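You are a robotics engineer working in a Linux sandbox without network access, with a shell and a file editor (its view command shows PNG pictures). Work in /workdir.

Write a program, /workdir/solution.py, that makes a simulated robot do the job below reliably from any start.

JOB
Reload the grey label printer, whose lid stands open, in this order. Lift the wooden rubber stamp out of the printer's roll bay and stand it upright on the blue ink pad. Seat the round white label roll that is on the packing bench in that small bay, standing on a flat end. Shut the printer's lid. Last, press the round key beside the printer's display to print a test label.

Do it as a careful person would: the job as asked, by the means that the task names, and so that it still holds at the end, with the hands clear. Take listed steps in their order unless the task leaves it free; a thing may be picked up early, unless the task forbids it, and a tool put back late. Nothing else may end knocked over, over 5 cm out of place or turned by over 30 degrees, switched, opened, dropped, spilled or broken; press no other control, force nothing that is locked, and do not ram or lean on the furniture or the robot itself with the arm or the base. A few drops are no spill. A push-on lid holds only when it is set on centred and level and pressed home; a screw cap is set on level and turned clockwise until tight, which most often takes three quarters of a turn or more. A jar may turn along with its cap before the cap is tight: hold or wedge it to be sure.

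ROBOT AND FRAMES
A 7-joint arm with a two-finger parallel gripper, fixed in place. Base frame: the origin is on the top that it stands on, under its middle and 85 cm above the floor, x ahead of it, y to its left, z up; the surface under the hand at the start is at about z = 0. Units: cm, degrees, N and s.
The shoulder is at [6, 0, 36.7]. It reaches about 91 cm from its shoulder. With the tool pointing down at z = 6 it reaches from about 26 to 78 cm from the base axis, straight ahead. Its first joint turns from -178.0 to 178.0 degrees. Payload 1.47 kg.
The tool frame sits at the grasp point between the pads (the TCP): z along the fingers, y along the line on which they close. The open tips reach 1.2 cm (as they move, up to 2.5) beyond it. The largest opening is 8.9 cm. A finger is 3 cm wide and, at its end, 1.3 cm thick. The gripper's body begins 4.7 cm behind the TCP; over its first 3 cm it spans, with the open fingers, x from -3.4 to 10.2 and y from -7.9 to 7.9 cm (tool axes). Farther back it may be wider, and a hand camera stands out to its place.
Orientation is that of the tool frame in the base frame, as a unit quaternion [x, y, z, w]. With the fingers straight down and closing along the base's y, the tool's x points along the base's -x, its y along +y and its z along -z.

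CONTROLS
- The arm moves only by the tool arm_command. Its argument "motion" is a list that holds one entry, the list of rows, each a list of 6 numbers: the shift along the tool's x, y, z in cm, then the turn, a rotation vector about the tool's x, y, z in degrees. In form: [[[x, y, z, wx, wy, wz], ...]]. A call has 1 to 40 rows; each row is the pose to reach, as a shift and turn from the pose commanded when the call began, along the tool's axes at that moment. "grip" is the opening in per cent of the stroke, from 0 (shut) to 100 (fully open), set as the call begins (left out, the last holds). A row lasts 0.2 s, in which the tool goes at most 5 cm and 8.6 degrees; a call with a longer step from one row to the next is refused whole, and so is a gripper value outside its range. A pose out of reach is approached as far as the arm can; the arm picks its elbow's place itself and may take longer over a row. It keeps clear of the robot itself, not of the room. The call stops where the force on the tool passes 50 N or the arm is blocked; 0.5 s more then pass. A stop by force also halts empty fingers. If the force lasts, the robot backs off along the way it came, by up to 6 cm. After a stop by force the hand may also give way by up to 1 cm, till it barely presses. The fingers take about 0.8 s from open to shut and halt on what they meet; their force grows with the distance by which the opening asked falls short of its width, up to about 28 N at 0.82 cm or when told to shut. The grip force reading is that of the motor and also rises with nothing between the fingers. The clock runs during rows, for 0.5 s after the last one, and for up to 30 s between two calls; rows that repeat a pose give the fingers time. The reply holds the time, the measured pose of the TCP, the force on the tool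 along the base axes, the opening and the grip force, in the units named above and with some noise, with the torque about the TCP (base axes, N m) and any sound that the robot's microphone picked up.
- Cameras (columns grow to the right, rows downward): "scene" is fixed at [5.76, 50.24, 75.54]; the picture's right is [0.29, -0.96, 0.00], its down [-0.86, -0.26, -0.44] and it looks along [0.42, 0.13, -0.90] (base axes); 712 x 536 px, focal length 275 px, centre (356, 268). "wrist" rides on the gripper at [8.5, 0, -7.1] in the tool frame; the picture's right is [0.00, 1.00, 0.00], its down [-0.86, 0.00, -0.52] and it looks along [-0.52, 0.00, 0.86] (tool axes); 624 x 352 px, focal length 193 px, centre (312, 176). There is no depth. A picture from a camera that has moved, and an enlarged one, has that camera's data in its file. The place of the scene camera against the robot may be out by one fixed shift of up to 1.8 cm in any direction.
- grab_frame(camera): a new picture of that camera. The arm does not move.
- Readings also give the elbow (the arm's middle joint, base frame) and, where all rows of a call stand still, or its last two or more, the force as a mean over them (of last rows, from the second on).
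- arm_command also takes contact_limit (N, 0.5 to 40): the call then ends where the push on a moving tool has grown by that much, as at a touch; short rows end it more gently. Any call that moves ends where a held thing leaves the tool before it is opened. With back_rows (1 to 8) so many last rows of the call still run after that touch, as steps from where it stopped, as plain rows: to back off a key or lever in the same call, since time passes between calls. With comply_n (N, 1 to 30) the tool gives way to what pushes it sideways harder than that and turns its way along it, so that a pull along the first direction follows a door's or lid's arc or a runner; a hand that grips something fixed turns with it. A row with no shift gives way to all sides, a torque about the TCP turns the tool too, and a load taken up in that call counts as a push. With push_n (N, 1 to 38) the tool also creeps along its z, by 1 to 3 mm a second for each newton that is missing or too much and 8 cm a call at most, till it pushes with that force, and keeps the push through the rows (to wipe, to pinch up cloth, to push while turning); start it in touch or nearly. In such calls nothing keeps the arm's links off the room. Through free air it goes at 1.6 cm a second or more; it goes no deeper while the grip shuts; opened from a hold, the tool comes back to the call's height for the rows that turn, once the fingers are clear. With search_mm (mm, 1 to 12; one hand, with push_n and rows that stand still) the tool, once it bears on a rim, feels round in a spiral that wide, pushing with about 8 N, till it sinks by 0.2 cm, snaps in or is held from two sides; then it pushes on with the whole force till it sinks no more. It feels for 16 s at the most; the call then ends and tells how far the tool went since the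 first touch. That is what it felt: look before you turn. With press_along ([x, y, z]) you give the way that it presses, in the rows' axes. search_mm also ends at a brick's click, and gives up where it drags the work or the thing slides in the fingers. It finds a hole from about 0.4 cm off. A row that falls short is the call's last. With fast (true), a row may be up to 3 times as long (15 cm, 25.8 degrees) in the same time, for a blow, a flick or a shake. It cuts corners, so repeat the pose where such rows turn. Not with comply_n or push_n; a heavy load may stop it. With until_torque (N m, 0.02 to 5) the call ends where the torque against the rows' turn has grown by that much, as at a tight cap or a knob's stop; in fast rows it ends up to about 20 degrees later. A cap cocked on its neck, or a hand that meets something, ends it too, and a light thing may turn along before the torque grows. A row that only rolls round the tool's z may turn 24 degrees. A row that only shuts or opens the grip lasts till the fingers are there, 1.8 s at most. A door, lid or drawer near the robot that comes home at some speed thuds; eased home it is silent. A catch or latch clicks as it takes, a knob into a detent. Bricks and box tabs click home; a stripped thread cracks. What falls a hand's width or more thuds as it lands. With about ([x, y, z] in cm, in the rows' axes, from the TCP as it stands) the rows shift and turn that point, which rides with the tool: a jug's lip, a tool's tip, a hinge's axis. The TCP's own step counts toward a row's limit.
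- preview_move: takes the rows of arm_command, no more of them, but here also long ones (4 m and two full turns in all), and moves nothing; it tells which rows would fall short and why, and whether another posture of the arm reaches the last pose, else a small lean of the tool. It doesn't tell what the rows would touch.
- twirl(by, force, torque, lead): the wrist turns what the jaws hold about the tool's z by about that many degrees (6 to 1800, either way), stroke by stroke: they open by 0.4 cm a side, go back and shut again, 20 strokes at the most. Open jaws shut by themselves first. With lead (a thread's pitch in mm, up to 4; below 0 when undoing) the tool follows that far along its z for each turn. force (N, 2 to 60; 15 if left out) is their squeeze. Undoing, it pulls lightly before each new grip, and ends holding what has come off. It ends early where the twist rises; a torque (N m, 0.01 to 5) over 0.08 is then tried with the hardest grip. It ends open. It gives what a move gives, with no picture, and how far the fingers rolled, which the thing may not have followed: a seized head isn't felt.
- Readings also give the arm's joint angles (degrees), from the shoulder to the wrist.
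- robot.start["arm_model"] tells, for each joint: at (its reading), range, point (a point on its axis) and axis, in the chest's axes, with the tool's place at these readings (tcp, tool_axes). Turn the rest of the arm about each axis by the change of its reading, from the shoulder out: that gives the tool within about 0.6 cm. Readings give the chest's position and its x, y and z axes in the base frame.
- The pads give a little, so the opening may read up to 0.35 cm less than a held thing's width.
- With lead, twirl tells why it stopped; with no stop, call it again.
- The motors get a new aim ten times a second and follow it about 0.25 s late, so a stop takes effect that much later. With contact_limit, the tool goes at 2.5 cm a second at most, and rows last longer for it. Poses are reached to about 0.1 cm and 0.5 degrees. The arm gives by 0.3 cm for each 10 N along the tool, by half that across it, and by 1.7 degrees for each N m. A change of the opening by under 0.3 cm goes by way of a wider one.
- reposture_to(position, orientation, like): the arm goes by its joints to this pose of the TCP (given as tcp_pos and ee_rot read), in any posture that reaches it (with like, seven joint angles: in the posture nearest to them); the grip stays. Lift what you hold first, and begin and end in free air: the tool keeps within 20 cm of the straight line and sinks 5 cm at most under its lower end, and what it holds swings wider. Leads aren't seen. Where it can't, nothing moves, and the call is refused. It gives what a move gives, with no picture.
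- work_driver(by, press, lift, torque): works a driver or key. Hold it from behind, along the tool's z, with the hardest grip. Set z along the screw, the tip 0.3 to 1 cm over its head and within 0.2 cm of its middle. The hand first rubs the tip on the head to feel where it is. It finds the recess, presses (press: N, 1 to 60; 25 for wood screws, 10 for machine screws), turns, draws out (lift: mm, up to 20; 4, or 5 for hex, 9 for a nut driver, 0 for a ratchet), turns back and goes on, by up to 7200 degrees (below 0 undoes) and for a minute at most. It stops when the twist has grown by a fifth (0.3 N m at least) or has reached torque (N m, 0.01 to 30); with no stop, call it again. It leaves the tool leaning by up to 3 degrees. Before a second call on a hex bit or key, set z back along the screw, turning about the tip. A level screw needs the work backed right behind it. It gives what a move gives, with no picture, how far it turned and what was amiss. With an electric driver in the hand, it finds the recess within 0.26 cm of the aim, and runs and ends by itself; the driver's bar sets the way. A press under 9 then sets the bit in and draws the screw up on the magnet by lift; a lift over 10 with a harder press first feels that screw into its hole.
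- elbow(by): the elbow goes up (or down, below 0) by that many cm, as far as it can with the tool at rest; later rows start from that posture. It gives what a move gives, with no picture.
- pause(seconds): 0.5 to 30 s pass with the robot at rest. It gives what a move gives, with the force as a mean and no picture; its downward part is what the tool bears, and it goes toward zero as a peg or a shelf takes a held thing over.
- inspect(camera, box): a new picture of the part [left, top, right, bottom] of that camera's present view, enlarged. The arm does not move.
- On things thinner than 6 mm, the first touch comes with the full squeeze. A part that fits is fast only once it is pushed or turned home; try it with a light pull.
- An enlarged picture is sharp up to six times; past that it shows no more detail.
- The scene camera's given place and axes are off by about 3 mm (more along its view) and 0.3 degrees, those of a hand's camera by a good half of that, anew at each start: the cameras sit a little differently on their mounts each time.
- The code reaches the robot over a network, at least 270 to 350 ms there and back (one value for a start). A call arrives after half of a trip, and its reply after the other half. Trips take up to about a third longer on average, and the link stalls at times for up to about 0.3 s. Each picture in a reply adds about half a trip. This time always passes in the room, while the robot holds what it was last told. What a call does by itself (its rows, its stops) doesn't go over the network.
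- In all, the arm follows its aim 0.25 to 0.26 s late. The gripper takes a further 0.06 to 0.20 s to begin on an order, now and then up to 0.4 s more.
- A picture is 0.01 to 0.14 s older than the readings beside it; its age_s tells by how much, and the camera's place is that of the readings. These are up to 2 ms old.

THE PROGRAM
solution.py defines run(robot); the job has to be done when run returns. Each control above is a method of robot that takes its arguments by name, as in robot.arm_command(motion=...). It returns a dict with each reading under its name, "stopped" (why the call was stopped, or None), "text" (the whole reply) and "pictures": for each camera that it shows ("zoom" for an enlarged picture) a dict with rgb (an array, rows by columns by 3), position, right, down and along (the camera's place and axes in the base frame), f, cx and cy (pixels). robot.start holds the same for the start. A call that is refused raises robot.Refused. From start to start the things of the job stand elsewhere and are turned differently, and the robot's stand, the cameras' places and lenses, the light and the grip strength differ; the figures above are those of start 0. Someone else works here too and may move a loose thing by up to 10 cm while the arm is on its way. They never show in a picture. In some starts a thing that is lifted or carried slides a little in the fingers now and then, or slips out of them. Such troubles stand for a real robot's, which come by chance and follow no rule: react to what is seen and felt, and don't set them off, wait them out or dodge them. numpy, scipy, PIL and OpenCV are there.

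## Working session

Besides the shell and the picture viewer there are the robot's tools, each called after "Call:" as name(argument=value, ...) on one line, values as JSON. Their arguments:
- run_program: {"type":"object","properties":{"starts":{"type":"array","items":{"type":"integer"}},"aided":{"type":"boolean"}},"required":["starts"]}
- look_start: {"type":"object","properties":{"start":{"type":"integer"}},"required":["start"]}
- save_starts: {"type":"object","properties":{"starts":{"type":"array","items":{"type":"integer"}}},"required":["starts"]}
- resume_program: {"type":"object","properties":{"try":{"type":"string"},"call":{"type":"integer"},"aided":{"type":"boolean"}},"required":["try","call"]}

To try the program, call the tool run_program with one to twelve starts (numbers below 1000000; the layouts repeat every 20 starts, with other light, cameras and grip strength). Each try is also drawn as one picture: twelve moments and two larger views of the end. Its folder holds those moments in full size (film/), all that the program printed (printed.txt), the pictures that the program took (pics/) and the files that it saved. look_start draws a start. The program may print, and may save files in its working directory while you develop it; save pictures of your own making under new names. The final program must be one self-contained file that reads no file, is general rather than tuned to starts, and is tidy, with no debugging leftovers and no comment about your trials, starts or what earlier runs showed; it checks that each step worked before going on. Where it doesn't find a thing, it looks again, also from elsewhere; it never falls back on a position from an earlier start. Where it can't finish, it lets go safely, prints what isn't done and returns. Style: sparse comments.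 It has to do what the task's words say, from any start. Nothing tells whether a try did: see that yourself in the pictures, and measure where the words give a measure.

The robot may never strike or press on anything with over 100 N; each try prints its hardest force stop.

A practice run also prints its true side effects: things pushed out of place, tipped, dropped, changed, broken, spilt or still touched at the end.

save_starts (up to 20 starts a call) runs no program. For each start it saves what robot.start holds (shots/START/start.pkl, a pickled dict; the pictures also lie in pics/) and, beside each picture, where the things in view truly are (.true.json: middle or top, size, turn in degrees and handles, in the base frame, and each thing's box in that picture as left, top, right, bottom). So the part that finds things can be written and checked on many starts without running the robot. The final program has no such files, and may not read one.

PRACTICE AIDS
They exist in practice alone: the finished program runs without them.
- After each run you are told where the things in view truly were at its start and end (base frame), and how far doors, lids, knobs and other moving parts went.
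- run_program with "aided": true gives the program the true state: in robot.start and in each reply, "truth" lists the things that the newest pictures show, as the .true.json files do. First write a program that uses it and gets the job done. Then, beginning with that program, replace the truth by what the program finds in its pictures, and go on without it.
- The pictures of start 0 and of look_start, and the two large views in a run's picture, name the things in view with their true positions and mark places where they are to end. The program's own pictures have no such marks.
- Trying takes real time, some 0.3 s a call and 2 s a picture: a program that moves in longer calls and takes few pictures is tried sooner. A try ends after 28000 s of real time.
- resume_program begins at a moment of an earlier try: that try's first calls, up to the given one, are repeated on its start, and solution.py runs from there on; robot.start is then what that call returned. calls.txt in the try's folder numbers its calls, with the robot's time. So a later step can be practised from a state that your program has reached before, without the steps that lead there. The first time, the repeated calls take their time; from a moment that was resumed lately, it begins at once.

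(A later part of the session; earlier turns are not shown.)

```bash
cd /workdir/dev; cat p_head.py p_view.py p_printer.py
```

```text
"""Reload the label printer: stamp onto the ink pad, roll into the bay, lid shut, key pressed.

Lengths are in cm and angles in degrees. A pose is a 4 x 4 matrix in the base frame.
"""
import contextlib
import itertools
from collections import namedtuple
from functools import cached_property

import cv2
import numpy as np
from scipy import ndimage
from scipy.spatial.transform import Rotation

UP = np.array([0.0, 0.0, 1.0])
CAMERA = np.array([8.5, 0.0, -7.1])
STROKE = 8.9

# Printer frame: origin on the bench under the bay's middle, y towards the hinge.
DECK = 10.0
BAY_FLOOR = 1.2
HINGE = np.array([0.0, 6.6, 10.4])
LID_OPEN = 110.0
LID_BACK = 0.95
KEY = np.array([4.5, -11.3, 10.2])

# The stamp's and the roll's frames stand on the middle of the foot.
KNOB = 6.15
ROLL_RADIUS, ROLL_HEIGHT, CORE_RADIUS = 4.18, 6.4, 1.27
PAD_HEIGHT = 1.4


class Trouble(Exception):
    """A step went wrong and has to be looked at afresh."""


class GiveUp(Exception):
    """The job can't be finished."""


def wrap(angle, period=360.0):
    return (angle + period / 2) % period - period / 2


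def unit(v):
    return v / np.linalg.norm(v, axis=-1, keepdims=True)


def spin(axis, angle):
    T = np.eye(4)
    T[:3, :3] = Rotation.from_euler(axis, angle, degrees=True).as_matrix()
    return T


def shift(x, y=None, z=None):
    T = np.eye(4)
    T[:3, 3] = x if y is None else (x, y, z)
    return T


def flat(position, yaw):
    return shift(position) @ spin('z', yaw)


def tool(position, heading, tilt=0.0, lean=0.0):
    """Fingers down, camera towards heading; tilt raises the camera's side."""
    return flat(position, heading) @ spin('x', 180) @ spin('y', tilt) @ spin('x', lean)


def frames(ys, zs):
    T = np.tile(np.eye(4), (len(ys), 1, 1))
    T[:, :3, :3] = np.stack([np.cross(ys, zs), ys, zs], -1)
    return T


def tool_angles(T):
    heading, pitch, roll = Rotation.from_matrix(T[:3, :3]).as_euler('ZYX', degrees=True)
    return heading, -pitch, wrap(roll - 180)


def yaw_of(T):
    return np.degrees(np.arctan2(T[..., 1, 0], T[..., 0, 0]))


def slant_of(T):
    """Angle between a pose's z and the vertical, either way up."""
    return np.degrees(np.arccos(np.clip(np.abs(T[..., 2, 2]), 0, 1)))


def turn_between(A, B):
    cosine = ((A[..., :3, :3] * B[..., :3, :3]).sum((-1, -2)) - 1) / 2
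    return np.degrees(np.arccos(np.clip(cosine, -1, 1)))


def turn_between_axes(a, b):
    return np.degrees(np.arccos(np.clip((a * b).sum(-1), -1, 1)))


def distance(A, B):
    return np.linalg.norm(A[..., :3, 3] - B[..., :3, 3], axis=-1)


def count_near(point, others):
    return sum(np.linalg.norm(point - other) < 5 for other in others)


def apply(T, points):
    return np.asarray(points, float) @ np.swapaxes(T[..., :3, :3], -1, -2) + (
        T[:3, 3] if T.ndim == 2 else T[..., None, :3, 3])


def inv(T):
    return np.linalg.inv(T)


def raised(T, dz):
    return shift(0, 0, dz) @ T


def backed(T, length):
    """Tool poses drawn back on the level, away from the camera's side."""
    out = np.array(T)
    out[..., :2, 3] -= length * unit(T[..., :2, 0])
    return out


def lifted(T, length):
    """Tool poses raised as steeply as the gap between the fingers allows."""
    out, y = np.array(T), T[..., :3, 1]
    out[..., :3, 3] += length * unit(UP - y[..., 2:] * y)
    return out


def grid(*axes):
    return np.array(list(itertools.product(*axes)), float)


def ring(radius, z, count=24):
    a = np.linspace(0, 2 * np.pi, count, endpoint=False)
    return np.stack([radius * np.cos(a), radius * np.sin(a), np.full(count, z)], 1)


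def finger_tip(width):
    """How far the pads reach beyond the TCP at this opening."""
    return np.sqrt(5.47 ** 2 - (width / 2 - 0.89) ** 2) - 2.96


def finger_parts(width):
    """Convex parts of the two fingers in the tool frame."""
    h, tip = width / 2, finger_tip(width)
    parts = [grid((-1.6, 0, 1.6), (h, h + 0.7), (tip - 4.0, tip - 2.0, tip)),
             grid((-0.9, 0.9), (h + 0.6, h + 1.35), (tip - 4.7, tip - 2.8, tip - 0.85)),
             np.vstack([grid((-1.4, 1.4), (h + 0.5, h + 1.7), (tip - 4.2,)),
                        grid((-0.8, 0.8), (h + 2.3, h + 3.2), (tip - 6.2,)),
                        grid((-1.4, 1.4), (1.4,), (-7.0,))]),
             np.vstack([grid((-0.7, 0.7), (6.5, 7.5), (-4.5,)), grid((-0.7, 0.7), (6.5, 8.5), (-7.0,))])]
    return parts + [p * (1, -1, 1) for p in parts]


HOUSING = np.vstack([grid((-3.4, 3.4), np.linspace(-5, 5, 9), (-4.75,)),
                     grid(np.linspace(-2.3, 2.3, 5), (-5, 0, 5), (-4.75,)),
                     grid((-3.4, 0, 3.4), (-5, 0, 5), (-7.5, -11, -15)),
                     grid((-5.6,), (-1.7, 0, 1.7), (-8.2, -12)),
                     grid((9.4,), (-1.7, 0, 1.7), (-6.7,)), grid((4.6, 5.8, 7.0, 8.2), (-1.7, 1.7), (-7.6,)),
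                     grid((10.7,), (-1.7, 0, 1.7), (-8.7,)), ring(5.0, -19.0, 8), ring(9.0, -23.0, 8)])


def hand_points(width):
    return np.vstack(finger_parts(width) + [HOUSING])


def opening_for(width):
    return min(width + 2.4, STROKE)


def lid_frame(angle):
    """Frame of the lid: x along the hinge, -y towards the tab, z out of its back."""
    return shift(HINGE) @ spin('x', -angle)


def box(frame, low, high):
    low, high = np.array(low, float), np.array(high, float)
    return inv(frame @ shift((low + high) / 2)), (high - low) / 2


def printer_boxes(printer, lid_angle, behind_lid=0.0):
    lid = printer @ lid_frame(lid_angle)
    return [box(printer, (-7.5, -14.1, 0), (7.5, -5.8, DECK + 0.05)),
            box(printer, (-7.5, -5.8, 0), (-6.6, 6.7, DECK)),
            box(printer, (6.6, -5.8, 0), (7.5, 6.7, DECK)),
            box(printer, (-7.5, 5.85, 0), (7.5, 6.7, DECK)),
            box(printer, (-7.5, -6, -3), (7.5, 6.7, BAY_FLOOR)),
            box(printer, (-3.7, -19.4, 0), (3.7, -14, 5.0)),
            box(lid, (-7.5, -12.4, -0.25), (7.5, 0, LID_BACK + behind_lid)),
            box(lid, (-2.3, -14.0, 0.4), (2.3, -12.2, 1.2))]


def clearance(points, boxes, floor):
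    """Least distance from each cloud of points to the boxes and the floor; below 0 inside."""
    points = np.asarray(points, np.float32)
    columns = points.reshape(-1, 3).T
    least = columns[2] - floor
    for to_box, half in boxes:
        to_box = to_box.astype(np.float32)
        d = np.abs(to_box[:3, :3] @ columns + to_box[:3, 3:]) - half.astype(np.float32)[:, None]
        least = np.minimum(least, np.sqrt((np.maximum(d, 0) ** 2).sum(0)) + np.minimum(d.max(0), 0))
    return least.reshape(points.shape[:-1]).min(-1)


def between(start, poses, step, turn):
    """The poses on straight lines through the given ones, at most step and turn apart."""
    out = []
    for goal in poses:
        move = goal[:3, 3] - start[:3, 3]
        twist = Rotation.from_matrix(start[:3, :3].T @ goal[:3, :3]).as_rotvec()
        count = int(max(1, np.ceil(np.linalg.norm(move) / step),
                        np.ceil(np.degrees(np.linalg.norm(twist)) / turn)))
        for part in np.arange(1, count + 1) / count:
            T = shift(start[:3, 3] + part * move)
            T[:3, :3] = start[:3, :3] @ Rotation.from_rotvec(part * twist).as_matrix()
            out.append(T)
        start = goal
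    return out



def blur(image, sigma):
    return cv2.GaussianBlur(image, (0, 0), sigma)


def ramp(x, low, high):
    return np.clip((x - low) / (high - low), 0, 1)


def blobs(mask, least):
    """Pixels (column, row) of each connected patch of a mask, largest first."""
    count, labels, stats, _ = cv2.connectedComponentsWithStats(mask.astype(np.uint8))
    order = 1 + np.argsort(-stats[1:count, cv2.CC_STAT_AREA])
    return [np.argwhere(labels == i)[:, ::-1].astype(float)
            for i in order[:60] if stats[i, cv2.CC_STAT_AREA] >= least]


class View:
    """A picture with its camera; 'free' is 1 where the hand doesn't hide the room."""

    def __init__(self, picture, hand=None, width=None, mount=(0, 0, 0)):
        self.rgb = np.asarray(picture['rgb'], np.float32)
        self.position = np.array(picture['position'], float)
        self.axes = np.array([picture[name] for name in ('right', 'down', 'along')], float)
        self.f = float(picture['f'])
        self.centre = np.array([picture['cx'], picture['cy']]) - 0.5
        self.free = np.ones(self.rgb.shape[:2], np.float32)
        self.edge_maps = {}
        if hand is not None:
            self.position -= hand[:3, :3] @ mount
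            palm = grid((-3.0, 3.0), (-5, 5), (-4.85, -6.5))
            self.free -= self.cover(apply(hand, (part[:, None] + grid(*[(-0.2, 0.2)] * 3)).reshape(-1, 3))
                                    for part in finger_parts(width) + [palm])

    def cover(self, solids):
        """1 where the picture shows one of the convex solids, each given by its corners."""
        mask = np.zeros_like(self.free)
        for corners in solids:
            cv2.fillConvexPoly(mask, cv2.convexHull(np.clip(self.project(corners), -9000, 9000).astype(np.int32)), 1)
        return mask

    def project(self, points):
        d = (np.asarray(points) - self.position) @ self.axes.T
        return self.centre + self.f * d[..., :2] / np.maximum(d[..., 2:], 0.3)

    def rays(self, pixels):
        d = (np.asarray(pixels) - self.centre) / self.f
        return unit(d @ self.axes[:2] + self.axes[2])

    def at_height(self, pixels, z):
        rays = self.rays(pixels)
        return self.position + rays * (z - self.position[2]) / np.minimum(rays[..., 2:], -0.02)

    def pixels_per_cm(self, point):
        return self.f / max(np.dot(point - self.position, self.axes[2]), 1.0)

    def sample(self, image, pixels):
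        shape = pixels.shape[:-1]
        flat_pixels = np.resize(pixels.astype(np.float32), (-(-pixels.size // 2048), 1024, 2))
        values = cv2.remap(image, flat_pixels, None, cv2.INTER_LINEAR)
        return values.reshape(-1, *image.shape[2:])[:pixels.size // 2].reshape(shape + image.shape[2:])

    def read(self, image, points):
        return self.sample(image, self.project(points))

    def sees(self, points):
        return float(self.read(self.free, points).mean())

    @cached_property
    def colour(self):
        """Logarithms of red, green and blue, less the picture's colour cast."""
        logs = np.log(blur(self.rgb, 0.6) + 8)
        tint = (logs - logs[..., 1:2])[::4, ::4]
        usable = ((self.free > 0) & (self.rgb.max(-1) < 245) & (self.rgb.min(-1) > 25))[::4, ::4]
        return logs - (np.clip(np.median(tint[usable], 0), -0.25, 0.25) if usable.sum() > 50 else 0)

    @cached_property
    def light(self):
        return self.colour.mean(-1)

    @cached_property
    def glare(self):
        return blur(cv2.erode(ramp(blur(self.rgb, 0.7).min(-1), 240, 250), np.ones((5, 5))), 1.0)

    @cached_property
    def busy(self):
        """1 where the picture shows an edge or a colour."""
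        slope = np.hypot(*np.gradient(blur(self.light, 1.0)))
        tint = np.ptp(cv2.blur(self.colour, (3, 3)), axis=-1)
        return np.maximum(ramp(slope, 0.05, 0.09), ramp(tint, 0.22, 0.37)).astype(np.float32)

    @cached_property
    def plain(self):
        """1 where the picture is light, colourless and smooth."""
        return (1 - self.busy) * ramp(self.light - np.median(self.light[self.free > 0]), -0.9, -0.4) * self.free

    @cached_property
    def orange(self):
        r, g, b = np.moveaxis(self.colour, -1, 0)
        redness = (r - g) / np.maximum(r - b, 0.1)
        wood = ramp(r - b, 0.2, 0.5) * ramp(redness, 0.1, 0.25) * ramp(redness, 0.9, 0.75)
        # Overexposed wood turns pale yellow.
        red, _, blue = np.moveaxis(blur(self.rgb, 0.6), -1, 0)
        pale = ramp(red, 235, 248) * ramp(np.minimum(r - b, np.log((red + 8) / (blue + 8))), 0.12, 0.2)
        return np.maximum(wood, pale * ramp(redness, 0.9, 0.75))

    @cached_property
    def blue(self):
        r, g, b = np.moveaxis(self.colour, -1, 0)
        return ramp(b - r, 0.25, 0.55) * ramp((b - g) / np.maximum(b - r, 0.1), 0.15, 0.35)

    def edges(self, sigma):
        """Strength of the edges, with their doubled direction, whatever the local contrast."""
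        if sigma not in self.edge_maps:
            smooth = blur(self.rgb, sigma)
            gx, gy = (cv2.Sobel(smooth, cv2.CV_32F, *d) * (sigma / 8) for d in ((1, 0), (0, 1)))
            energy = (gx * gx + gy * gy).mean(-1)
            grain = 0.015 * (blur(smooth.mean(-1), 2.5 * sigma) + 20)
            scale = self.free / (energy + 2 * blur(energy, 2.5 * sigma) + grain ** 2)
            self.edge_maps[sigma] = np.dstack([(gx * gx - gy * gy).mean(-1) * scale,
                                               2 * (gx * gy).mean(-1) * scale])
        return self.edge_maps[sigma]

    def edge_match(self, points, tangents, width):
        """For each point of a curve, how well an edge of the picture runs along it."""
        pixels = self.project(points)
        x, y = np.moveaxis(self.project(points + 0.05 * tangents) - pixels, -1, 0)
        wanted = width * self.pixels_per_cm(points[len(points) // 2, 0])
        sigma = float(np.clip(1.5 ** round(np.log(wanted) / np.log(1.5)), 1, 12))
        c, s = np.moveaxis(self.sample(self.edges(sigma), pixels), -1, 0)
        return (c * (y * y - x * x) - s * 2 * x * y) / (x * x + y * y + 1e-9)


class Clutter:
    """A map of the bench: 1 where the views show something that none of the known boxes explains."""
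    reach = 110

    def __init__(self, views, boxes, floor):
        steps = np.arange(-self.reach, self.reach + 1)
        cells = np.dstack(np.meshgrid(steps, steps, floor, indexing='ij'))
        solids = [apply(inv(to_box), grid(*zip(-half - 0.6, half + 0.6))) for to_box, half in boxes]
        total, weight = np.full(cells.shape[:2], 0.015), 0.1
        for view in views:
            unknown = 1 - view.cover(solids)
            free = cv2.erode(view.free, np.ones((9, 9)))
            trust = view.read(free * (0.1 + unknown), cells) * (np.linalg.norm(cells - view.position, axis=-1) < 65)
            total += trust * view.read(cv2.dilate(view.busy, np.ones((5, 5))) * unknown, cells)
            weight += trust
        self.map = cv2.dilate(ramp(blur(total / weight, 0.7), 0.1, 0.3), np.ones((3, 3)))

    def at(self, points):
        cells = np.clip(points[..., :2].round().astype(int) + self.reach, 0, 2 * self.reach)
        return self.map[cells[..., 0], cells[..., 1]]


def nudged(T, steps):
    """T shifted by steps[:, :3] and turned about its origin by the rotation vectors steps[:, 3:]."""
    out = np.tile(T, (len(steps), 1, 1))
    out[:, :3, :3] = Rotation.from_rotvec(steps[:, 3:], degrees=True).as_matrix() @ T[:3, :3]
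    out[:, :3, 3] += steps[:, :3]
    return out


def refine(score, T, spread, rounds=8, count=120):
    """Climbs to the pose with the best score by random trials, from the given spread per axis."""
    random = np.random.default_rng(0)
    spread = np.array(spread, float)
    mean, shape = np.zeros(6), np.eye(6)
    weights = np.log(count // 6 + 1) - np.log(np.arange(1, count // 6 + 1))
    weights /= weights.sum()
    for _ in range(rounds):
        steps = random.standard_normal((count, 6)) @ np.linalg.cholesky(shape).T
        steps[0] = 0
        best = steps[np.argsort(-score(nudged(T, (mean + steps) * spread)))[:len(weights)]]
        mean = mean + weights @ best
        shape = 0.25 * shape + 0.75 * (best.T * weights) @ best
    T = nudged(T, (mean * spread)[None])
    return T[0], float(score(T)[0])


def polyline(corners, step):
    """Points and tangents along the lines through the corners."""
    corners, parts = np.array(corners, float), []
    for a, b in zip(corners, corners[1:]):
        count = int(np.ceil(np.linalg.norm(b - a) / step))
        parts += [np.hstack([a + (b - a) * (i + 0.5) / count, unit(b - a)]) for i in range(count)]
    return np.array(parts)


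def outline(corners, z, step, closed=True):
    return polyline([(x, y, z) for x, y in corners + corners[:closed]], step)


def circle(radius, centre, count):
    return np.hstack([ring(radius, 0, count) + centre, np.cross(UP, ring(1, 0, count))])


def curve_match(views, poses, curve, width):
    points, tangents = apply(poses, curve[:, :3]), curve[:, 3:] @ np.swapaxes(poses[:, :3, :3], 1, 2)
    return np.mean([view.edge_match(points, tangents, width).mean(-1) for view in views], 0)


def contrast(views, poses, bright, dark, full):
    """From -1 to 1: how much brighter each of the first points is than its partner."""
    return np.mean([np.clip((view.read(view.light, apply(poses, bright))
                             - view.read(view.light, apply(poses, dark))) / full, -1, 1).mean(-1)
                    for view in views], 0)


def mount_error(picture, hand):
    """How far the hand's camera misplaces things, in the tool's axes, told from the open fingers' outline."""
    lines = [[(1.42, 4.44, 0.95), (-1.13, 4.44, 0.98), (-1.27, 4.44, -2.61)], [(1.61, 5.15, 0.97), (1.67, 5.15, -2.97)],
             [(1.39, 5.94, -3.81), (1.5, 6.62, -4.56)], [(3.02, 0.0, -4.93), (3.02, 2.33, -4.93)]]
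    curve = np.vstack([polyline(line, step) for line, step in zip(lines, (0.45, 0.5, 0.2, 0.35))])
    curve = np.vstack([curve, curve * (1, -1, 1, 1, -1, 1)])
    view, error = View(picture), np.eye(4)
    for width, spread in ((0.2, 0.25), (0.05, 0.08)):
        error, quality = refine(lambda poses: curve_match([view], hand @ poses, curve, width), error,
                                (spread, spread, spread, 0, 0, 0))
    return error[:3, 3] if quality > 0.28 and np.abs(error[:3, 3]).max() < 0.8 else None


def orange_spots(view, height):
    """Middle pixels of the orange spots within reach that have about the stamp's size."""
    found = []
    for spot in blobs(view.orange * view.free > 0.5, 6):
        middle = view.at_height(spot.mean(0), height + 3)
        scale = view.pixels_per_cm(middle)
        if (3 < len(spot) / scale ** 2 < 120 and np.ptp(spot, axis=0).max() / scale < 24
                and np.linalg.norm(middle) < 115):
            found.append(spot.mean(0))
    return found[:8]


LID_TAB = [(-2.3, -12.2), (-2.3, -13.9), (2.3, -13.9), (2.3, -12.2)]
FRONT_EDGES = np.vstack([
    outline([(-6.0, -12.4), (1.5, -12.4), (1.5, -10.0), (-6.0, -10.0)], DECK, 0.5), circle(1.0, KEY, 10),
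    outline([(-7.4, -6.5), (-7.4, -14.1), (7.4, -14.1), (7.4, -6.5)], DECK - 0.1, 1.5, False)])
OPEN_EDGES = np.vstack([
    FRONT_EDGES, outline([(-6.6, 5.5), (-6.6, -5.85), (6.6, -5.85), (6.6, 5.5)], DECK, 1.0, False),
    outline([(-7.4, 6.0), (-7.4, -5.5)], DECK, 1.5, False), outline([(7.4, 6.0), (7.4, -5.5)], DECK, 1.5, False)])
SHUT_EDGES = np.vstack([FRONT_EDGES, outline(LID_TAB, 1.1, 0.7, False) + np.r_[HINGE, 0, 0, 0]])
ON_DISPLAY = grid(np.linspace(-5.2, 0.7, 5), (-11.9, -10.4), (DECK,))
BY_DISPLAY = grid(np.linspace(-5.2, 0.7, 5), (-13.2, -8.5), (DECK,))


def printer_score(views, width, edges=OPEN_EDGES):
    return lambda poses: (curve_match(views, poses, edges, width)
                          + 0.15 * contrast(views, poses, ON_DISPLAY, BY_DISPLAY, 0.4))


def fit_printer(views, guess, slack, edges=OPEN_EDGES):
    """The printer's pose near a guess that is about slack cm off, and how well it fits."""
    for width in (0.6, 0.3, 0.1):
        if slack > width:
            guess, quality = refine(printer_score(views, width, edges), guess, (slack,) * 3 + (0, 0, 4 * slack))
            slack = width
    return guess, quality


def printer_guesses(view):
    """Poses of a printer round each orange spot of a stamp's size, with their scores."""
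    guesses = []
    turns = np.array([spin('z', yaw) for yaw in range(0, 360, 6)])
    for pixel in orange_spots(view, 0.0):
        places = [shift(view.at_height(pixel, z + 4.5) + (x, y, -4.5))
                  for z, x, y in grid(np.arange(-10.5, 8, 3.5), (-1.5, 0, 1.5), (-1.5, 0, 1.5))]
        poses = (np.array(places)[:, None] @ turns).reshape(-1, 4, 4)
        scores = printer_score([view], 0.6)(poses)
        for _ in range(2):
            best = poses[scores.argmax()]
            guesses.append(fit_printer([view], best, 0.8))
            scores[turn_between(poses, best) < 30] = -1
    return guesses


def printer_near(view, printer, edges):
    """The best fit of the printer anywhere within 12 cm of where it was."""
    steps = grid(np.arange(-12, 12.1, 1.2), np.arange(-12, 12.1, 1.2), (0,), (0,), (0,), range(-36, 37, 6))
    poses = nudged(printer, steps)
    return fit_printer([view], poses[printer_score([view], 0.6, edges)(poses).argmax()], 0.8, edges)


def lid_looks_shut(view, printer):
    """Whether the lid's teal tab lies on the printer's top."""
    teal = view.colour[..., 1] - view.colour[..., 0]
    tab = view.read(teal, apply(printer @ lid_frame(0), grid(np.linspace(-1.6, 1.6, 5), (-12.8, -13.3), (1.1,))))
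    return np.median(tab) - np.median(view.read(teal, apply(printer, BY_DISPLAY))) > 0.055


def tray_shows_label(view, printer):
    paper = view.read(view.light, apply(printer, grid(np.linspace(-2.4, 2.4, 7), (-16.6, -17.4, -18.2), (4.5,))))
    tray = view.read(view.light, apply(printer, grid(np.linspace(-2.4, 2.4, 7), (-14.8,), (4.5,))))
    top = view.read(view.light, apply(printer, BY_DISPLAY))
    return np.percentile(paper, 70) - max(np.median(tray), np.median(top)) > 0.3
```

```bash
cd /workdir/dev; cat p_things.py p_arm.py
```

```text
def box_gap(eye, rays, centre, half):
    """How far each ray from the eye passes a box; below 0 where it hits."""
    half, size = np.array(half, np.float32), np.abs(rays)
    reach = half[[1, 2, 0]] * size[..., [2, 0, 1]] + half[[2, 0, 1]] * size[..., [1, 2, 0]]
    return ((np.abs(np.cross(eye - np.float32(centre), rays)) - reach)
            / np.sqrt(np.maximum(1 - rays ** 2, 1e-4))).max(-1)


def silhouette_score(views, masks, gaps, middle, radius, boxes, nearer):
    """Scores poses of a shape by how well its outline covers a mask; 1 is perfect.

    gaps lists, for each way that it may look, how far the rays pass it. The boxes hide it
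    where they are more than 'nearer' in front of its middle.
    """
    windows = []
    step = radius / 17
    spots = grid(range(-17, 18), range(-17, 18))
    spots = spots[np.hypot(*spots.T) <= 17] * step
    for view, (mask, known) in zip(views, masks):
        scale = view.pixels_per_cm(middle)
        sight = unit(middle - view.position)
        across = unit(np.cross(view.axes[1], sight))
        points = middle + spots @ [across, np.cross(sight, across)]
        rays = unit(points - view.position)
        seen = view.read(blur(mask, 0.4 * step * scale), points)
        weight = view.read(blur(known, 0.4 * step * scale), points) ** 3
        if boxes:
            way = points[:, None] - rays[:, None] * np.arange(nearer, 25.0, 0.7)[:, None]
            weight *= (clearance(way, boxes, -np.inf) > 0.3) | (seen > 0.5)
        keep = weight > 0.05
        windows.append((view.position, rays[keep].astype(np.float32), seen[keep], weight[keep],
                        np.float32(np.hypot(0.4 * step, 0.9 / scale))))
    area = sum(seen ** 2 @ weight for _, _, seen, weight, _ in windows)

    def score(poses):
        if area * step ** 2 < 4.0 * len(views):
            return np.zeros(len(poses))
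        wrong, turns = 0.0, poses[:, :3, :3].astype(np.float32)
        for eye, rays, seen, weight, soft in windows:
            eyes = (eye - poses[:, None, :3, 3]).astype(np.float32) @ turns
            cover = 0.5 - 0.5 * np.tanh(0.85 * np.array(gaps(eyes, rays @ turns)) / soft)
            wrong += ((cover - seen) ** 2 @ weight).min(0)
        return 1 - wrong / area
    return score


# Where the pads close on a thing and along which line (None: anywhere round its axis), how wide it is
# there, how far the tips may reach past that point, how far beside the pads' middle, and at what cost.
Grip = namedtuple('Grip', 'point line width depths asides cost')


class Thing:
    """Something on the bench; its pose is None while it isn't known."""
    pose = None
    set_down = False

    def best_sight(self, pose):
        """An axis, and the angle to it from which the thing is measured best."""
        return UP, 11.0

    def middle(self, pose=None):
        return apply(self.pose if pose is None else pose, self.centre)

    def boxes(self, pose=None):
        return [box(self.pose if pose is None else pose, low, high) for low, high in self.blocks]

    def fit(self, views, guess, slack, boxes=(), height=True):
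        """Shifts and turns a guess, its slant kept, to where the views show the thing."""
        for spread in (slack, 0.25):
            guess, quality = self.adjust(self.score(views, guess, spread, boxes), guess,
                                         (spread, spread, spread * height, 0, 0, 10 * spread))
        return guess, quality

    def adjust(self, score, guess, spread):
        to_middle = shift(self.centre)
        T, quality = refine(lambda poses: score(poses @ inv(to_middle)), guess @ to_middle, spread, 7, 72)
        return T @ inv(to_middle), quality


class Pad(Thing):
    name = 'ink pad'
    centre = (0, 0, 0)
    blocks = [((-5.5, -10.9, -PAD_HEIGHT), (5.5, 10.9, 0.2))]
    half = np.array([4.9, 3.0])
    good = 0.85

    def score(self, views, guess, slack, boxes):
        masks = [(view.blue, view.free * (1 - cv2.dilate(view.orange, np.ones((5, 5))))) for view in views]
        return silhouette_score(views, masks, lambda eye, rays: [box_gap(eye, rays, (0, 0, 0), (*self.half, 0))],
                                guess[:3, 3], 7.0 + 2 * slack, boxes, -4.0)

    def guesses(self, view, bench, boxes):
        found = []
        for spot in blobs(view.blue * view.free > 0.5, 10):
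            points = view.at_height(spot, bench + PAD_HEIGHT)
            spread = np.sqrt(12 * np.abs(np.linalg.eigvalsh(np.cov(points[:, :2].T))))
            if 1.5 < spread[0] < 9.0 and 4.0 < spread[1] < 14.0:
                poses = np.array([flat(points.mean(0), yaw) for yaw in range(0, 180, 10)])
                best = poses[self.score([view], poses[0], 1.0, boxes)(poses).argmax()]
                found.append(self.fit([view], best, 1.0, boxes, height=False))
        return found


class Stamp(Thing):
    name = 'stamp'
    centre = (0, 0, 3.3)
    blocks = [((-3.1, -1.6, 0), (3.1, 1.6, 1.9)), ((-0.9, -0.9, 1.9), (0.9, 0.9, 4.8)),
              ((-1.4, -1.4, 4.8), (1.4, 1.4, 7.8))]
    handle = [(2.1, 0.92), (2.8, 0.8), (3.6, 0.75), (4.3, 0.88), (5.0, 1.18), (5.6, 1.42), (6.2, 1.55)]
    hull = np.vstack([grid(np.linspace(-3.1, 3.1, 5), (-1.6, 0, 1.6), (0, 1.9)), ring(1.1, 7.3, 8), (0, 0, 7.8)]
                     + [ring(radius, z, 8) for z, radius in handle[2::2]])
    attitudes = ([spin('z', yaw) for yaw in range(0, 180, 20)],
                 [flat((0, 0, 1.6), yaw) @ spin('x', 90) for yaw in range(0, 360, 20)],
                 [flat((0, 0, 3.5), yaw) @ spin('y', 108) for yaw in range(0, 360, 20)])
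    knob = circle(1.57, (0, 0, 0), 28)
    rim = np.vstack([outline([(-x, -y), (x, -y), (x, y), (-x, y)], z, 0.6)
                     for x, y, z in ((3.05, 1.55, 1.85), (3.0, 1.5, 0.02))])
    good = 1.05
    slide = 0.0
    skews = (0, -20, 20)
    grips = ([Grip((0, 0, KNOB), None, 3.1, (2.2, 1.4, 0.75), (-0.8, 0, 0.8), 0.0)]
             + [Grip((x, y, 0.95), (0, 0, 1), 1.9, (0.6, 1.4), (0,), 3.0) for x, y in grid((-2.8, 2.8), (-1, 1))]
             + [Grip((x, 0, 0.95), (0, 1, 0), 3.2, (0.75, 1.4), (0,), 2.0) for x in (-2.2, 2.2)]
             + [Grip((0, y, 0.95), (1, 0, 0), 6.2, (0.6, 1.4), (0,), 2.0) for y in (-1, 1)])

    def gaps(self, eye, rays):
        block = box_gap(eye, rays, (0, 0, 1.2), (3.08, 1.58, 0.68))
        moment = np.cross(eye, rays)
        handle = np.min([np.sqrt((moment[..., 0] + z * rays[..., 1]) ** 2 + (moment[..., 1] - z * rays[..., 0]) ** 2
                                 + moment[..., 2] ** 2) - radius for z, radius in self.handle], 0)
        # One long side bears a paper strip, which doesn't show as wood.
        side = eye[..., 1]
        length = (np.sign(side) * 1.58 - side) / np.where(np.abs(rays[..., 1]) < 1e-4, 1e-4, rays[..., 1])
        x, z = (eye[..., i] + length * rays[..., i] for i in (0, 2))
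        paper = np.minimum(2.6 - np.abs(x), (1.8 - z) * np.abs(rays[..., 1]))
        papered = np.where((np.abs(side) > 1.6) & (length > 0) & (z > -2), np.maximum(block, paper), block)
        return [np.minimum(block, handle), np.minimum(papered, handle)]

    def match(self, view, poses, width):
        """How well the picture's edges follow the outline of the knob and the block."""
        eye = ((view.position - poses[:, None, :3, 3]) @ poses[:, :3, :3])[:, 0]
        towards = unit(eye - (0, 0, KNOB))
        facing = shift(0, 0, KNOB) @ frames(unit(np.cross(UP, towards) + 1e-6), towards)
        points = apply(poses, self.rim[:, :3])
        fits = view.edge_match(points, self.rim[:, 3:] @ np.swapaxes(poses[:, :3, :3], 1, 2), width)
        sights = unit(eye[:, None] - self.rim[:, :3])
        shown = ramp(np.maximum(sights[..., 2] * np.sign(self.rim[:, 2] - 1),
                                (sights * np.cross(self.rim[:, 3:], UP)).sum(-1) - 0.2), 0.0, 0.3)
        return curve_match([view], poses @ facing, self.knob, width) + (fits * shown).sum(-1) / (shown.sum(-1) + 1)

    def score(self, views, guess, slack, boxes):
        masks = []
        for view in views:
            wood = view.orange > 0.5
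            holes = cv2.dilate((ndimage.binary_fill_holes(wood) & ~wood).astype(np.float32), np.ones((3, 3)))
            highlights = holes * (view.rgb[..., 0] > 240)
            known = np.maximum(view.free, cv2.erode(view.orange, np.ones((3, 3))))
            masks.append((np.maximum(view.orange, highlights), known * (1 - holes + highlights)))
        cover = silhouette_score(views, masks, self.gaps, self.middle(guess), 6.2 + 2 * slack, boxes, 3.0)
        return lambda poses: cover(poses) + 0.7 * np.mean([self.match(view, poses, slack / 4) for view in views], 0)

    def guesses(self, view, bench, boxes):
        found = []
        for pixel in orange_spots(view, bench):
            for attitudes in self.attitudes:
                tries = []
                for support in (0.5, 5.0, DECK):
                    # With the paper strip in sight, the spot is the handle alone.
                    place = view.at_height(pixel, bench + support + self.middle(attitudes[0])[2])
                    poses = np.array([shift(place - apply(T, (0, 0, z))) @ T for z in (3.3, 5.0) for T in attitudes])
                    scores = self.score([view], poses[0], 0.5, ())(poses)
                    tries.append((scores.max(), poses[scores.argmax()]))
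                rough, best = max(tries, key=lambda t: t[0])
                if rough > 0.35:
                    found.append(self.fit([view], best, 1.0, boxes))
        return found


class Roll(Thing):
    name = 'roll'
    centre = (0, 0, ROLL_HEIGHT / 2)
    blocks = [((-x, -y, 0), (x, y, ROLL_HEIGHT)) for x, y in ((4.15, 1.7), (3.2, 3.2), (1.7, 4.15))]
    hull = np.vstack([ring(ROLL_RADIUS, z, 16) for z in np.linspace(0, ROLL_HEIGHT, 4)])
    over = shift(0, 0, ROLL_HEIGHT) @ spin('x', 180)
    face = circle(ROLL_RADIUS, (0, 0, ROLL_HEIGHT), 28)
    core = circle(CORE_RADIUS, (0, 0, ROLL_HEIGHT), 14)
    flank = np.vstack([circle(ROLL_RADIUS, (0, 0, 0), 28)[np.r_[-5:6]],
                       np.hstack([grid((0.7,), (-4.12, 4.12), np.linspace(0.6, 5.8, 7)), np.tile(UP, (14, 1))])])
    side = np.vstack([flank, face[np.r_[-5:6]]])
    skin = np.vstack([circle(ROLL_RADIUS, (0, 0, z), 20)[np.r_[-3:4], :3] for z in (1.3, 3.2, 5.1)])
    good = 0.42
    slide = 3.0
    skews = (0,)
    attitudes = ([np.eye(4)], [flat((0, 0, ROLL_RADIUS), yaw) @ spin('y', 90) @ shift(0, 0, -ROLL_HEIGHT / 2)
                               for yaw in range(0, 180, 15)])
    grips = ([Grip((0, 0, z), None, 8.25, (1.4, 0.8), (0,), cost)
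              for z, cost in ((5.5, 0), (0.9, 0), (4.6, 0.3), (1.8, 0.3), (3.2, 0.6))]
             + [Grip(point, (0, 0, 1), ROLL_HEIGHT, (1.0,), (0,), 2.0) for point in ring(2.6, ROLL_HEIGHT / 2, 8)])

    def best_sight(self, pose):
        return (UP, 26.0) if slant_of(pose) < 45 else (pose[:3, 2], 52.0)

    def match(self, view, poses, width):
        eye = ((view.position - poses[:, None, :3, 3]) @ poses[:, :3, :3])[:, 0]
        facing = poses.copy()
        facing[:, :3, :3] @= Rotation.from_rotvec(np.arctan2(eye[:, 1], eye[:, 0])[:, None] * UP).as_matrix()
        facing[eye[:, 2] < ROLL_HEIGHT / 2] @= self.over
        beyond = np.abs(eye[:, 2] - ROLL_HEIGHT / 2) - ROLL_HEIGHT / 2
        end_on = ramp(beyond / np.hypot(beyond, np.hypot(eye[:, 0], eye[:, 1])), 0.2, 0.5)
        total = np.zeros(len(poses))
        if end_on.max() > 0:
            paper = view.read(view.light, apply(facing, ring(2.6, ROLL_HEIGHT, 12)))
            hole = view.read(view.light, apply(facing, ring(0.6, ROLL_HEIGHT, 5)))
            darker = np.clip((np.sort(paper, -1)[:, 1] - np.sort(hole, -1)[:, 3]) / 0.6, -1, 1)
            burnt = view.read(view.glare, apply(facing, self.face[:, :3])).mean(-1)
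            side_on = ramp(np.hypot(eye[:, 0], eye[:, 1]), 6.0, 14.0)
            total += end_on * (0.35 * (curve_match([view], facing, self.face, width) + 0.35 * burnt)
                               + 0.3 * curve_match([view], facing, self.core, width) + 0.2 * darker
                               + 0.15 * side_on * curve_match([view], facing, self.flank, width))
        if end_on.min() < 1:
            burnt = view.read(view.glare, apply(facing, self.side[:, :3])).mean(-1)
            plain = view.read(view.plain, apply(facing, self.skin)).mean(-1)
            total += (1 - end_on) * (0.8 * curve_match([view], facing, self.side, width) + 0.1 * burnt
                                     + 0.5 * plain - 0.4)
        return total

    def score(self, views, guess, slack, boxes):
        return lambda poses: np.mean([self.match(view, poses, max(0.1, 0.3 * slack)) for view in views], 0)

    def cores(self, view, bench):
        """Pixels of the dark spots on a light ground that could be the roll's core."""
        found = []
        light = blur(view.light, 0.7)
        for size in (9, 17, 33, 65):
            dent = cv2.morphologyEx(light, cv2.MORPH_BLACKHAT, np.ones((size, size), np.uint8))
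            for spot in blobs(dent * view.free > 0.45, size ** 2 // 40 + 2):
                pixel, length = spot.mean(0), np.ptp(spot, axis=0).max() + 1
                scale = view.pixels_per_cm(view.at_height(pixel, bench + ROLL_HEIGHT))
                if 1.2 < length / scale < 6.5 and len(spot) > 0.25 * length ** 2 and all(
                        np.linalg.norm(pixel - other) > 2 for other in found):
                    found.append(pixel)
        return found

    def guesses(self, view, bench, boxes):
        found = []
        for pixel in self.cores(view, bench):
            middle = view.at_height(pixel, bench + ROLL_RADIUS)
            towards = np.degrees(np.arctan2(*(view.position - middle)[1::-1]))
            standing = [shift(view.at_height(pixel, bench + z + ROLL_HEIGHT)) for z in (0, 2, 5, DECK)]
            lying = [flat(middle, towards + turn) @ spin('y', 90) for turn in range(-70, 71, 10)]
            poses = np.array(standing + lying) @ shift(0, 0, -ROLL_HEIGHT)
            scores = self.match(view, poses, 0.3)
            found.append((scores.max(), poses[scores.argmax()]))
        found = [self.fit([view], pose, 0.7) for _, pose in sorted(found, key=lambda f: -f[0])[:3]]
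        return found if any(quality > 1.2 * self.good for _, quality in found) else found + self.lying(view, bench)

    def lying(self, view, bench):
        """The best fits of a roll on its side, sought all over the nearer part of the view."""
        steps = np.arange(-45, 45, 1.2)
        spots = view.position * (1, 1, 0) + grid(steps, steps, (bench,))
        spots = spots[view.read(view.plain, spots[:, None] + ring(1.5, 1.7 * ROLL_RADIUS, 6)).mean(-1) > 0.8]
        if not len(spots):
            return []
        poses = np.tile(self.attitudes[1], (len(spots), 1, 1))
        poses[:, :3, 3] += np.repeat(spots, len(self.attitudes[1]), 0)
        scores = np.concatenate([self.match(view, poses[i:i + 3000], 0.6) for i in range(0, len(poses), 3000)])
        found = []
        for _ in range(6):
            best = poses[scores.argmax()]
            found.append(self.fit([view], best, 0.9, height=False))
            scores[(distance(poses, best) < 5) & (turn_between(poses, best) < 40)] = -1
        return found

class Arm:
    def __init__(self, robot):
        self.robot = robot
        self.reading = robot.start
        self.sounds = []
        model = robot.start['arm_model']
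        joints = np.array(model['point'], float)
        hand_axis = np.array(model['tool_axes'], float)[2]
        hand = np.array(model['tcp'], float) - joints[5]
        self.shoulder = joints[1] + robot.start['chest position']
        self.upper, self.lower = (np.linalg.norm(joints[i] - joints[3]) for i in (1, 5))
        self.kink = turn_between_axes(unit(joints[5] - joints[3]), np.array(model['axis'][4]))
        self.hand_length = abs(hand @ hand_axis)
        self.hand_offset = np.linalg.norm(np.cross(hand, hand_axis))

    @property
    def pose(self):
        T = shift(self.reading['tcp_pos'])
        T[:3, :3] = Rotation.from_quat(self.reading['ee_rot']).as_matrix()
        return T

    @property
    def width(self):
        return self.reading['gripper_width']

    def bearing(self, point):
        d = np.asarray(point)[..., :2] - self.shoulder[:2]
        return np.degrees(np.arctan2(d[..., 1], d[..., 0]))

    def radius(self, point):
        return np.linalg.norm(np.asarray(point)[..., :2] - self.shoulder[:2], axis=-1)

    def around(self, radius, bearing, z):
        a = np.radians(bearing)
        return np.array([self.shoulder[0] + radius * np.cos(a), self.shoulder[1] + radius * np.sin(a), z])

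    def spare_reach(self, T):
        """How much farther the wrist could stretch at these poses; below 0 also when too folded."""
        axis = T[..., :3, 2]
        d = T[..., :3, 3] - self.hand_length * axis - self.shoulder
        along = (d * axis).sum(-1)
        across = np.linalg.norm(d - along[..., None] * axis, axis=-1)
        stretch = np.hypot(along, across - self.hand_offset)
        return np.minimum(self.upper + self.lower - stretch, self.radius(d + self.shoulder) - 24.0)

    def wrist_bend(self, T):
        """About how far the tool points below the forearm's line, with the elbow up."""
        axis = T[..., :3, 2]
        d = T[..., :3, 3] - self.hand_length * axis - self.shoulder
        pitch = np.arctan2(axis[..., 2], (axis[..., :2] * unit(d[..., :2])).sum(-1))
        out = np.linalg.norm(d[..., :2], axis=-1) + self.hand_offset * np.sin(pitch)
        up = d[..., 2] - self.hand_offset * np.cos(pitch)
        stretch = np.hypot(out, up)
        corner = np.arccos(np.clip((stretch ** 2 + self.lower ** 2 - self.upper ** 2) / (2 * stretch * self.lower), -1, 1))
        return np.degrees(np.arctan2(up, out) - corner - pitch) - self.kink

    def wrist_roll(self, T):
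        return wrap(self.bearing(T[..., :3, 3] - 0.5 * self.hand_length * T[..., :3, 2]) - yaw_of(T))

    def rows(self, poses):
        steps = inv(self.pose) @ np.array(poses)
        turns = Rotation.from_matrix(steps[:, :3, :3]).as_rotvec(degrees=True)
        for before, turn in zip(turns, turns[1:]):
            if np.linalg.norm(turn - before) > 180:
                turn -= 360 * unit(turn)
        return [np.hstack([steps[:, :3, 3], turns]).round(4).tolist()]

    def command(self, motion, **options):
        self.reading = self.robot.arm_command(motion=motion, **options)
        if self.reading.get('heard'):
            self.sounds.append(str(self.reading['heard']))
        return self.reading

    def can_follow(self, poses):
        picks = np.unique(np.linspace(0, len(poses) - 1, min(len(poses), 40)).round().astype(int))
        try:
            reply = self.robot.preview_move(motion=self.rows([poses[i] for i in picks]))
        except self.robot.Refused:
            return False
        return not str(reply.get('would fall short', '')).startswith('row')

    def follow(self, poses, step=4.0, turn=7.5, **options):
        """Runs through the poses; tells whether a touch ended the move."""
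        todo = between(self.pose, poses, step, turn)
        while todo:
            part, todo = todo[:22], todo[22:]
            part = between(self.pose, part, 4.8, 8.3)[:40]
            reply = self.command(self.rows(part), **options)
            if reply['stopped']:
                if 'contact_limit' in options and 'as much as was asked' in reply['stopped']:
                    return True
                raise Trouble('the move was stopped: ' + reply['stopped'])
            if np.linalg.norm(self.pose[:3, 3] - part[-1][:3, 3]) > 1.5:
                raise Trouble('the arm fell short of a pose')
        return False

    def settle(self, T, within=0.12):
        for _ in range(3):
            error = inv(self.pose) @ T
            if np.linalg.norm(error[:3, 3]) < within and np.abs(error[:3, :3] - np.eye(3)).max() < 0.01:
                break
            self.follow([T, T], step=1.5)

    def feel(self, poses, force, step=0.6):
        return self.follow(poses, step=step, turn=3.0, contact_limit=force)

    def grip(self, width):
        self.command([[[0.0] * 6]], grip=float(np.clip(100 * width / STROKE, 0, 100)))

    def is_twisted(self):
        _, _, swivel, _, forearm, bend, roll = self.reading['joint angles']
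        return abs(swivel) > 80 or abs(forearm) > 85 or bend < -15 or abs(roll) > 160

    def untwist(self, height):
        """Rises and takes the plain posture, elbow up and tool down."""
        for lift in np.arange(height - 5 - self.pose[2, 3], 0, -5.0):
            T = self.within_reach(raised(self.pose, lift))
            if self.can_follow([T]):
                self.follow([T])
                break
        bearing = float(self.bearing(self.pose[:3, 3]))
        T = tool(self.around(48, bearing, height), bearing)
        self.reading = self.robot.reposture_to(position=T[:3, 3].tolist(), like=[bearing, 0, 0, 100, 0, 80, 0],
                                               orientation=Rotation.from_matrix(T[:3, :3]).as_quat().tolist())

    def sweep(self, start, goal, roll=None):
        """Poses along an arc round the base that never winds the wrist through its end stop."""
        ends = []
        for T in (start, goal):
            heading, tilt, lean = tool_angles(T)
            bearing = self.bearing(T[:3, 3])
            ends.append([self.radius(T[:3, 3]), bearing, T[2, 3], wrap(bearing - heading), tilt, lean])
        a, b = np.array(ends)
        if roll is not None:
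            a[3] = roll + wrap(a[3] - roll)
        d = b - a
        length = np.linalg.norm([d[0], np.radians(d[1]) * max(a[0], b[0]), d[2]])
        count = int(max(length / 3.0, abs(d[1] - d[3]) / 7.0, np.abs(d[4:]).max() / 5.0)) + 1
        parts = np.arange(1, count + 1) / count
        steps = a + d * parts[:, None]
        # A tilted tool that rolls far would flip the wrist over, so it straightens on the way.
        steps[:, 4] *= 1 - ramp(abs(d[3]), 50, 110) * ramp(np.sin(np.pi * parts), 0, 0.8)
        return [tool(self.around(r, bearing, z), bearing - twist, tilt, lean)
                for r, bearing, z, twist, tilt, lean in steps]

    def within_reach(self, T, spare=1.0):
        """The pose, drawn towards the base where the arm would be stretched."""
        for _ in range(40):
            if self.spare_reach(T) >= spare or self.radius(T[:3, 3]) < 45:
                break
            T = shift(self.around(-0.5, self.bearing(T[:3, 3]), 0) - self.around(0, 0, 0)) @ T
        return T

    def route(self, start, goal, height, roll=None):
        """Up to the height, across and down to the goal."""
        first = self.within_reach(raised(start, max(0.0, height - start[2, 3])))
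        last = self.within_reach(raised(goal, max(0.0, height - goal[2, 3])))
        across = [self.within_reach(T) for T in self.sweep(first, last, roll)]
        return between(start, [first], 3.0, 7.0) + across + between(last, [goal], 3.0, 7.0)

    def route_to(self, goal, height):
        return self.route(self.pose, goal, height, self.reading['joint angles'][6])
```

```bash
cd /workdir/dev; cat p_plan.py
```

```text
HOLD_TILTS = (0, 8, -8, 15, -15, 22, -22, 30, -30, 38, -38, 45, -45, 53, 62, 72)


class Planner:
    """Chooses poses of the tool among the boxes of what stands about."""

    def __init__(self, arm, boxes, floor, blocked, clutter=None):
        self.arm, self.boxes, self.floor, self.blocked, self.clutter = arm, boxes, floor, blocked, clutter
        self.margin = 0.3

    def strain(self, poses, least=0.3):
        """What it costs the arm to be at these poses; infinite where it can't be."""
        spare, roll = self.arm.spare_reach(poses), np.abs(self.arm.wrist_roll(poses))
        tilt = turn_between_axes(poses[..., :3, 2], -UP)
        bend = self.arm.wrist_bend(poses)
        cost = ((tilt / 30) ** 2 + 2.5 * ramp(spare, 4.0, 0.3) ** 2 + 0.7 * (roll / 180) ** 2
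                + 5.0 * ramp(bend, 15, -25) ** 2 + 12.0 * ramp(tilt, 50, 80) ** 2)
        ahead = np.abs(self.arm.bearing(poses[..., :3, 3])) < 135
        for T in self.blocked:
            near = np.linalg.norm(poses[..., :2, 3] - T[:2, 3], axis=-1) < 4
            cost = cost + 8.0 * (near & (turn_between(poses, T) < 25))
        return np.where((spare > least) & (roll < 165) & (tilt < 80) & (bend > -25) & ahead, cost, np.inf)

    def room(self, poses, points):
        return clearance(apply(poses, points), self.boxes, self.floor)

    def crowding(self, poses, width):
        """What it costs to have the hand so near other things, both open round that width and shut on it."""
        points = apply(poses, np.vstack([HOUSING] + finger_parts(opening_for(width)) + finger_parts(width)[::4]))
        gap, heights = clearance(points, self.boxes, -np.inf), points[..., 2] - self.floor
        cost = 2.0 * ramp(gap, 2.0, 0.3) ** 2 + 1.5 * ramp(heights[..., :len(HOUSING)].min(-1), 8.0, 2.0) ** 2
        if self.clutter is not None:
            cost += 6.0 * (self.clutter.at(points) * ramp(heights, 8.5, 2.5)).max(-1)
        return np.where((gap > self.margin) & (heights.min(-1) > 0.2), cost, np.inf)

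    def grasps(self, thing, pose, grip):
        """The poses in which the arm can take a thing by that grip, with their costs."""
        upright, tip = slant_of(pose) < 20, finger_tip(grip.width)
        if grip.line is None:
            lines = np.vstack([ring(1, np.tan(np.radians(skew)), 36) for skew in ((0,) if upright else thing.skews)])
        else:
            lines = np.outer((1, -1), grip.line)
        lines = unit(lines) @ pose[:3, :3].T
        lines = lines[np.abs(lines[:, 2]) < 0.8]
        steepest = frames(lines, unit(lines[:, 2:] * lines - UP))
        turns = (steepest[:, None] @ [spin('y', tilt) for tilt in HOLD_TILTS]).reshape(-1, 1, 4, 4)
        aside, depth = grid(grip.asides, grip.depths).T
        offsets = [shift(x, 0, z - tip) for x, z in zip(aside, depth)]
        poses = (shift(apply(pose, grip.point)) @ turns @ offsets).reshape(-1, 4, 4)
        costs = np.tile(grip.cost + 0.5 * np.abs(aside) + 0.3 * (depth.max() - depth) + 4 * ramp(depth, 1.2, 0.2),
                        len(turns))
        costs += self.strain(poses)
        x, y, z = np.moveaxis(apply(inv(poses) @ pose, thing.hull), -1, 0)
        in_the_way = (z < -4.1) & (np.abs(x) < 4.5) | (z < tip) & (np.abs(x) < 1.6) & (np.abs(y) > grip.width / 2 + 0.4)
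        possible = np.isfinite(costs) & ~in_the_way.any(-1)
        poses, costs = poses[possible], costs[possible]
        crowding = self.crowding(poses, grip.width)
        if not upright:
            crowding = np.maximum(crowding, self.crowding(lifted(poses, 3.0), grip.width))
        elif thing.slide:
            crowding = np.clip(self.crowding(backed(poses, thing.slide), grip.width), crowding, crowding + 2.0)
        return poses[np.isfinite(crowding)], (costs + crowding)[np.isfinite(crowding)]

    def placement(self, grip, holds, hold_costs, goals, goal_costs, limit=np.inf):
        """The cheapest way to put a thing at one of the goals: cost, index of the hold, tool pose.

        A hold is the thing's pose in the tool frame.
        """
        best = (limit, None, None)
        if len(holds) and len(goals):
            # How far the tool would tilt rules out most pairs before any pose is worked out.
            tilts = np.degrees(np.arccos(np.clip(-holds[:, 2, :3] @ goals[:, 2, :3].T, -1, 1)))
            least = np.add.outer(hold_costs, goal_costs) + np.where(tilts < 80, (tilts / 30) ** 2, np.inf)
            which, where = np.nonzero(least < limit)
            poses = goals[where] @ inv(holds)[which]
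            costs = hold_costs[which] + goal_costs[where] + self.strain(poses)
            order = np.argsort(costs)[:8000]
            for part in np.array_split(order, 1 + len(order) // 200):
                if not len(part) or costs[part[0]] >= best[0]:
                    break
                total = costs[part] + self.crowding(poses[part], grip.width)
                if total.min() < best[0]:
                    best = (total.min(), which[part[total.argmin()]], poses[part[total.argmin()]])
        return best

    def transfer(self, thing, pose, goals, goal_costs):
        """The cheapest way to take a thing so that it can be put at a goal: cost, tool pose, grip."""
        best = (np.inf, None, None)
        for grip in thing.grips:
            if grip.cost < best[0] and (grip.line is None or slant_of(goals[0]) > 20):
                grasps, costs = self.grasps(thing, pose, grip)
                cost, index, _ = self.placement(grip, inv(grasps) @ pose, costs, goals, goal_costs, best[0])
                if index is not None:
                    best = (cost, grasps[index], grip)
        return best

    def viewpoints(self, point, reach, sight, carried, apart):
        """Poses from which the hand's camera sees a point at about that angle to an axis, away from earlier views."""
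        axis, angle = sight
        asides, liked = ((-2, 4), 0) if len(carried) else ((4, 14, 24), 14)
        heading, tilt, aside, extra = grid(range(0, 360, 15), (0, 12, 24, 36, 48), asides, (0, 5, 11, 19)).T
        poses = np.tile(np.eye(4), (len(tilt), 1, 1))
        poses[:, :3, :3] = Rotation.from_euler('ZXY', np.c_[heading, np.full_like(tilt, 180), tilt],
                                               degrees=True).as_matrix()
        sights = (poses[:, :3, 2] * np.cos(np.radians(aside))[:, None]
                  - poses[:, :3, 0] * np.sin(np.radians(aside))[:, None])
        slants = np.degrees(np.arccos(np.minimum(np.abs(sights @ axis), 1)))
        eyes = point - (reach + extra)[:, None] * sights
        poses[:, :3, 3] = eyes - poses[:, :3, :3] @ CAMERA
        costs = (((slants - angle) / 11) ** 2 + ((aside - liked) / 16) ** 2 + extra / 5
                 + 0.4 * self.strain(poses, 1.5) + distance(poses, self.arm.pose) / 30
                 + np.abs(self.arm.wrist_roll(poses) - self.arm.reading['joint angles'][6]) / 100)
        points = apply(poses, np.vstack([hand_points(self.arm.width), carried]))
        costs[clearance(points, self.boxes, self.floor + (7.0 if len(carried) else 14.0)) < 3.0] = np.inf
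        lines = point + (eyes - point)[:, None] * np.linspace(0.2, 0.9, 25)[:, None]
        costs += 6.0 * ramp(clearance(lines, self.boxes, -np.inf), 2.0, 0.0)
        for view in apart:
            costs += 10.0 * ramp(np.linalg.norm(eyes - view.position, axis=1), 0.45 * reach, 0.0) ** 0.5
        while np.isfinite(costs.min()):
            best = poses[costs.argmin()]
            yield best
            costs[(distance(poses, best) < 8) & (turn_between(poses, best) < 25)] = np.inf

    def route(self, start, goal, points, lowest, roll=None):
        """The lowest way from start to goal that keeps the points clear of the boxes."""
        for height in self.floor + np.arange(lowest, 50, 3):
            path = self.arm.route(start, goal, height, roll)
            gaps = self.room(np.array([start] + path), points)
            if gaps.min() > min(1.5, gaps[0] - 0.3, gaps[-1] - 0.3):
                break
        return path

    def lid_stroke(self, printer):
        """Poses that bring the shut fingers down behind the open lid and push it over."""
        best, hand = (np.inf, None), hand_points(0)
        swing = [box for angle in (110, 100, 90, 80) for box in printer_boxes(printer, angle)[-2:]]
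        for heading, tilt, x in grid(range(0, 360, 15), (0, 12, 24, 36), (0, -3.5, 3.5)):
            turn = tool((0, 0, 0), yaw_of(printer) + heading, tilt) @ shift(0, 0, -finger_tip(0))
            starts = np.array([shift(apply(printer, (x, y, 20.3))) @ turn for y in np.arange(13.0, 20, 0.5)])
            free = np.minimum(self.room(starts, hand), self.room(raised(starts, 2.0), hand)) > 1.0
            if not free.any():
                continue
            first = starts[free.argmax()]
            stroke = [raised(first, 7), first] + [shift(apply(printer, (x, y, z))) @ turn
                                                  for y, z in ((6.0, 20.6), (2.0, 19.8), (-1.0, 18.0))]
            cost = (self.strain(np.array(stroke)).max() + 0.1 * abs(x)
                    + 0.5 * abs(np.sin(np.radians(2 * heading))))
            if cost < best[0] and clearance(apply(np.array(between(first, stroke[2:], 2, 9)), HOUSING),
                                            swing, self.floor).min() > 0.7:
                best = (cost, stroke)
        return best[1]

    def poke(self, point):
        """The pose in which the shut fingers' tips come down on a point."""
        poses = np.array([tool(point, heading, tilt) @ shift(0, 0, -finger_tip(0))
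                          for heading in range(0, 360, 15) for tilt in (0, 10, 20)])
        costs = (4 * self.strain(poses) + self.crowding(raised(poses, 2.0), 0)
                 + np.abs(self.arm.wrist_roll(poses) - self.arm.reading['joint angles'][6]) / 100)
        return poses[costs.argmin()] if np.isfinite(costs.min()) else None
```

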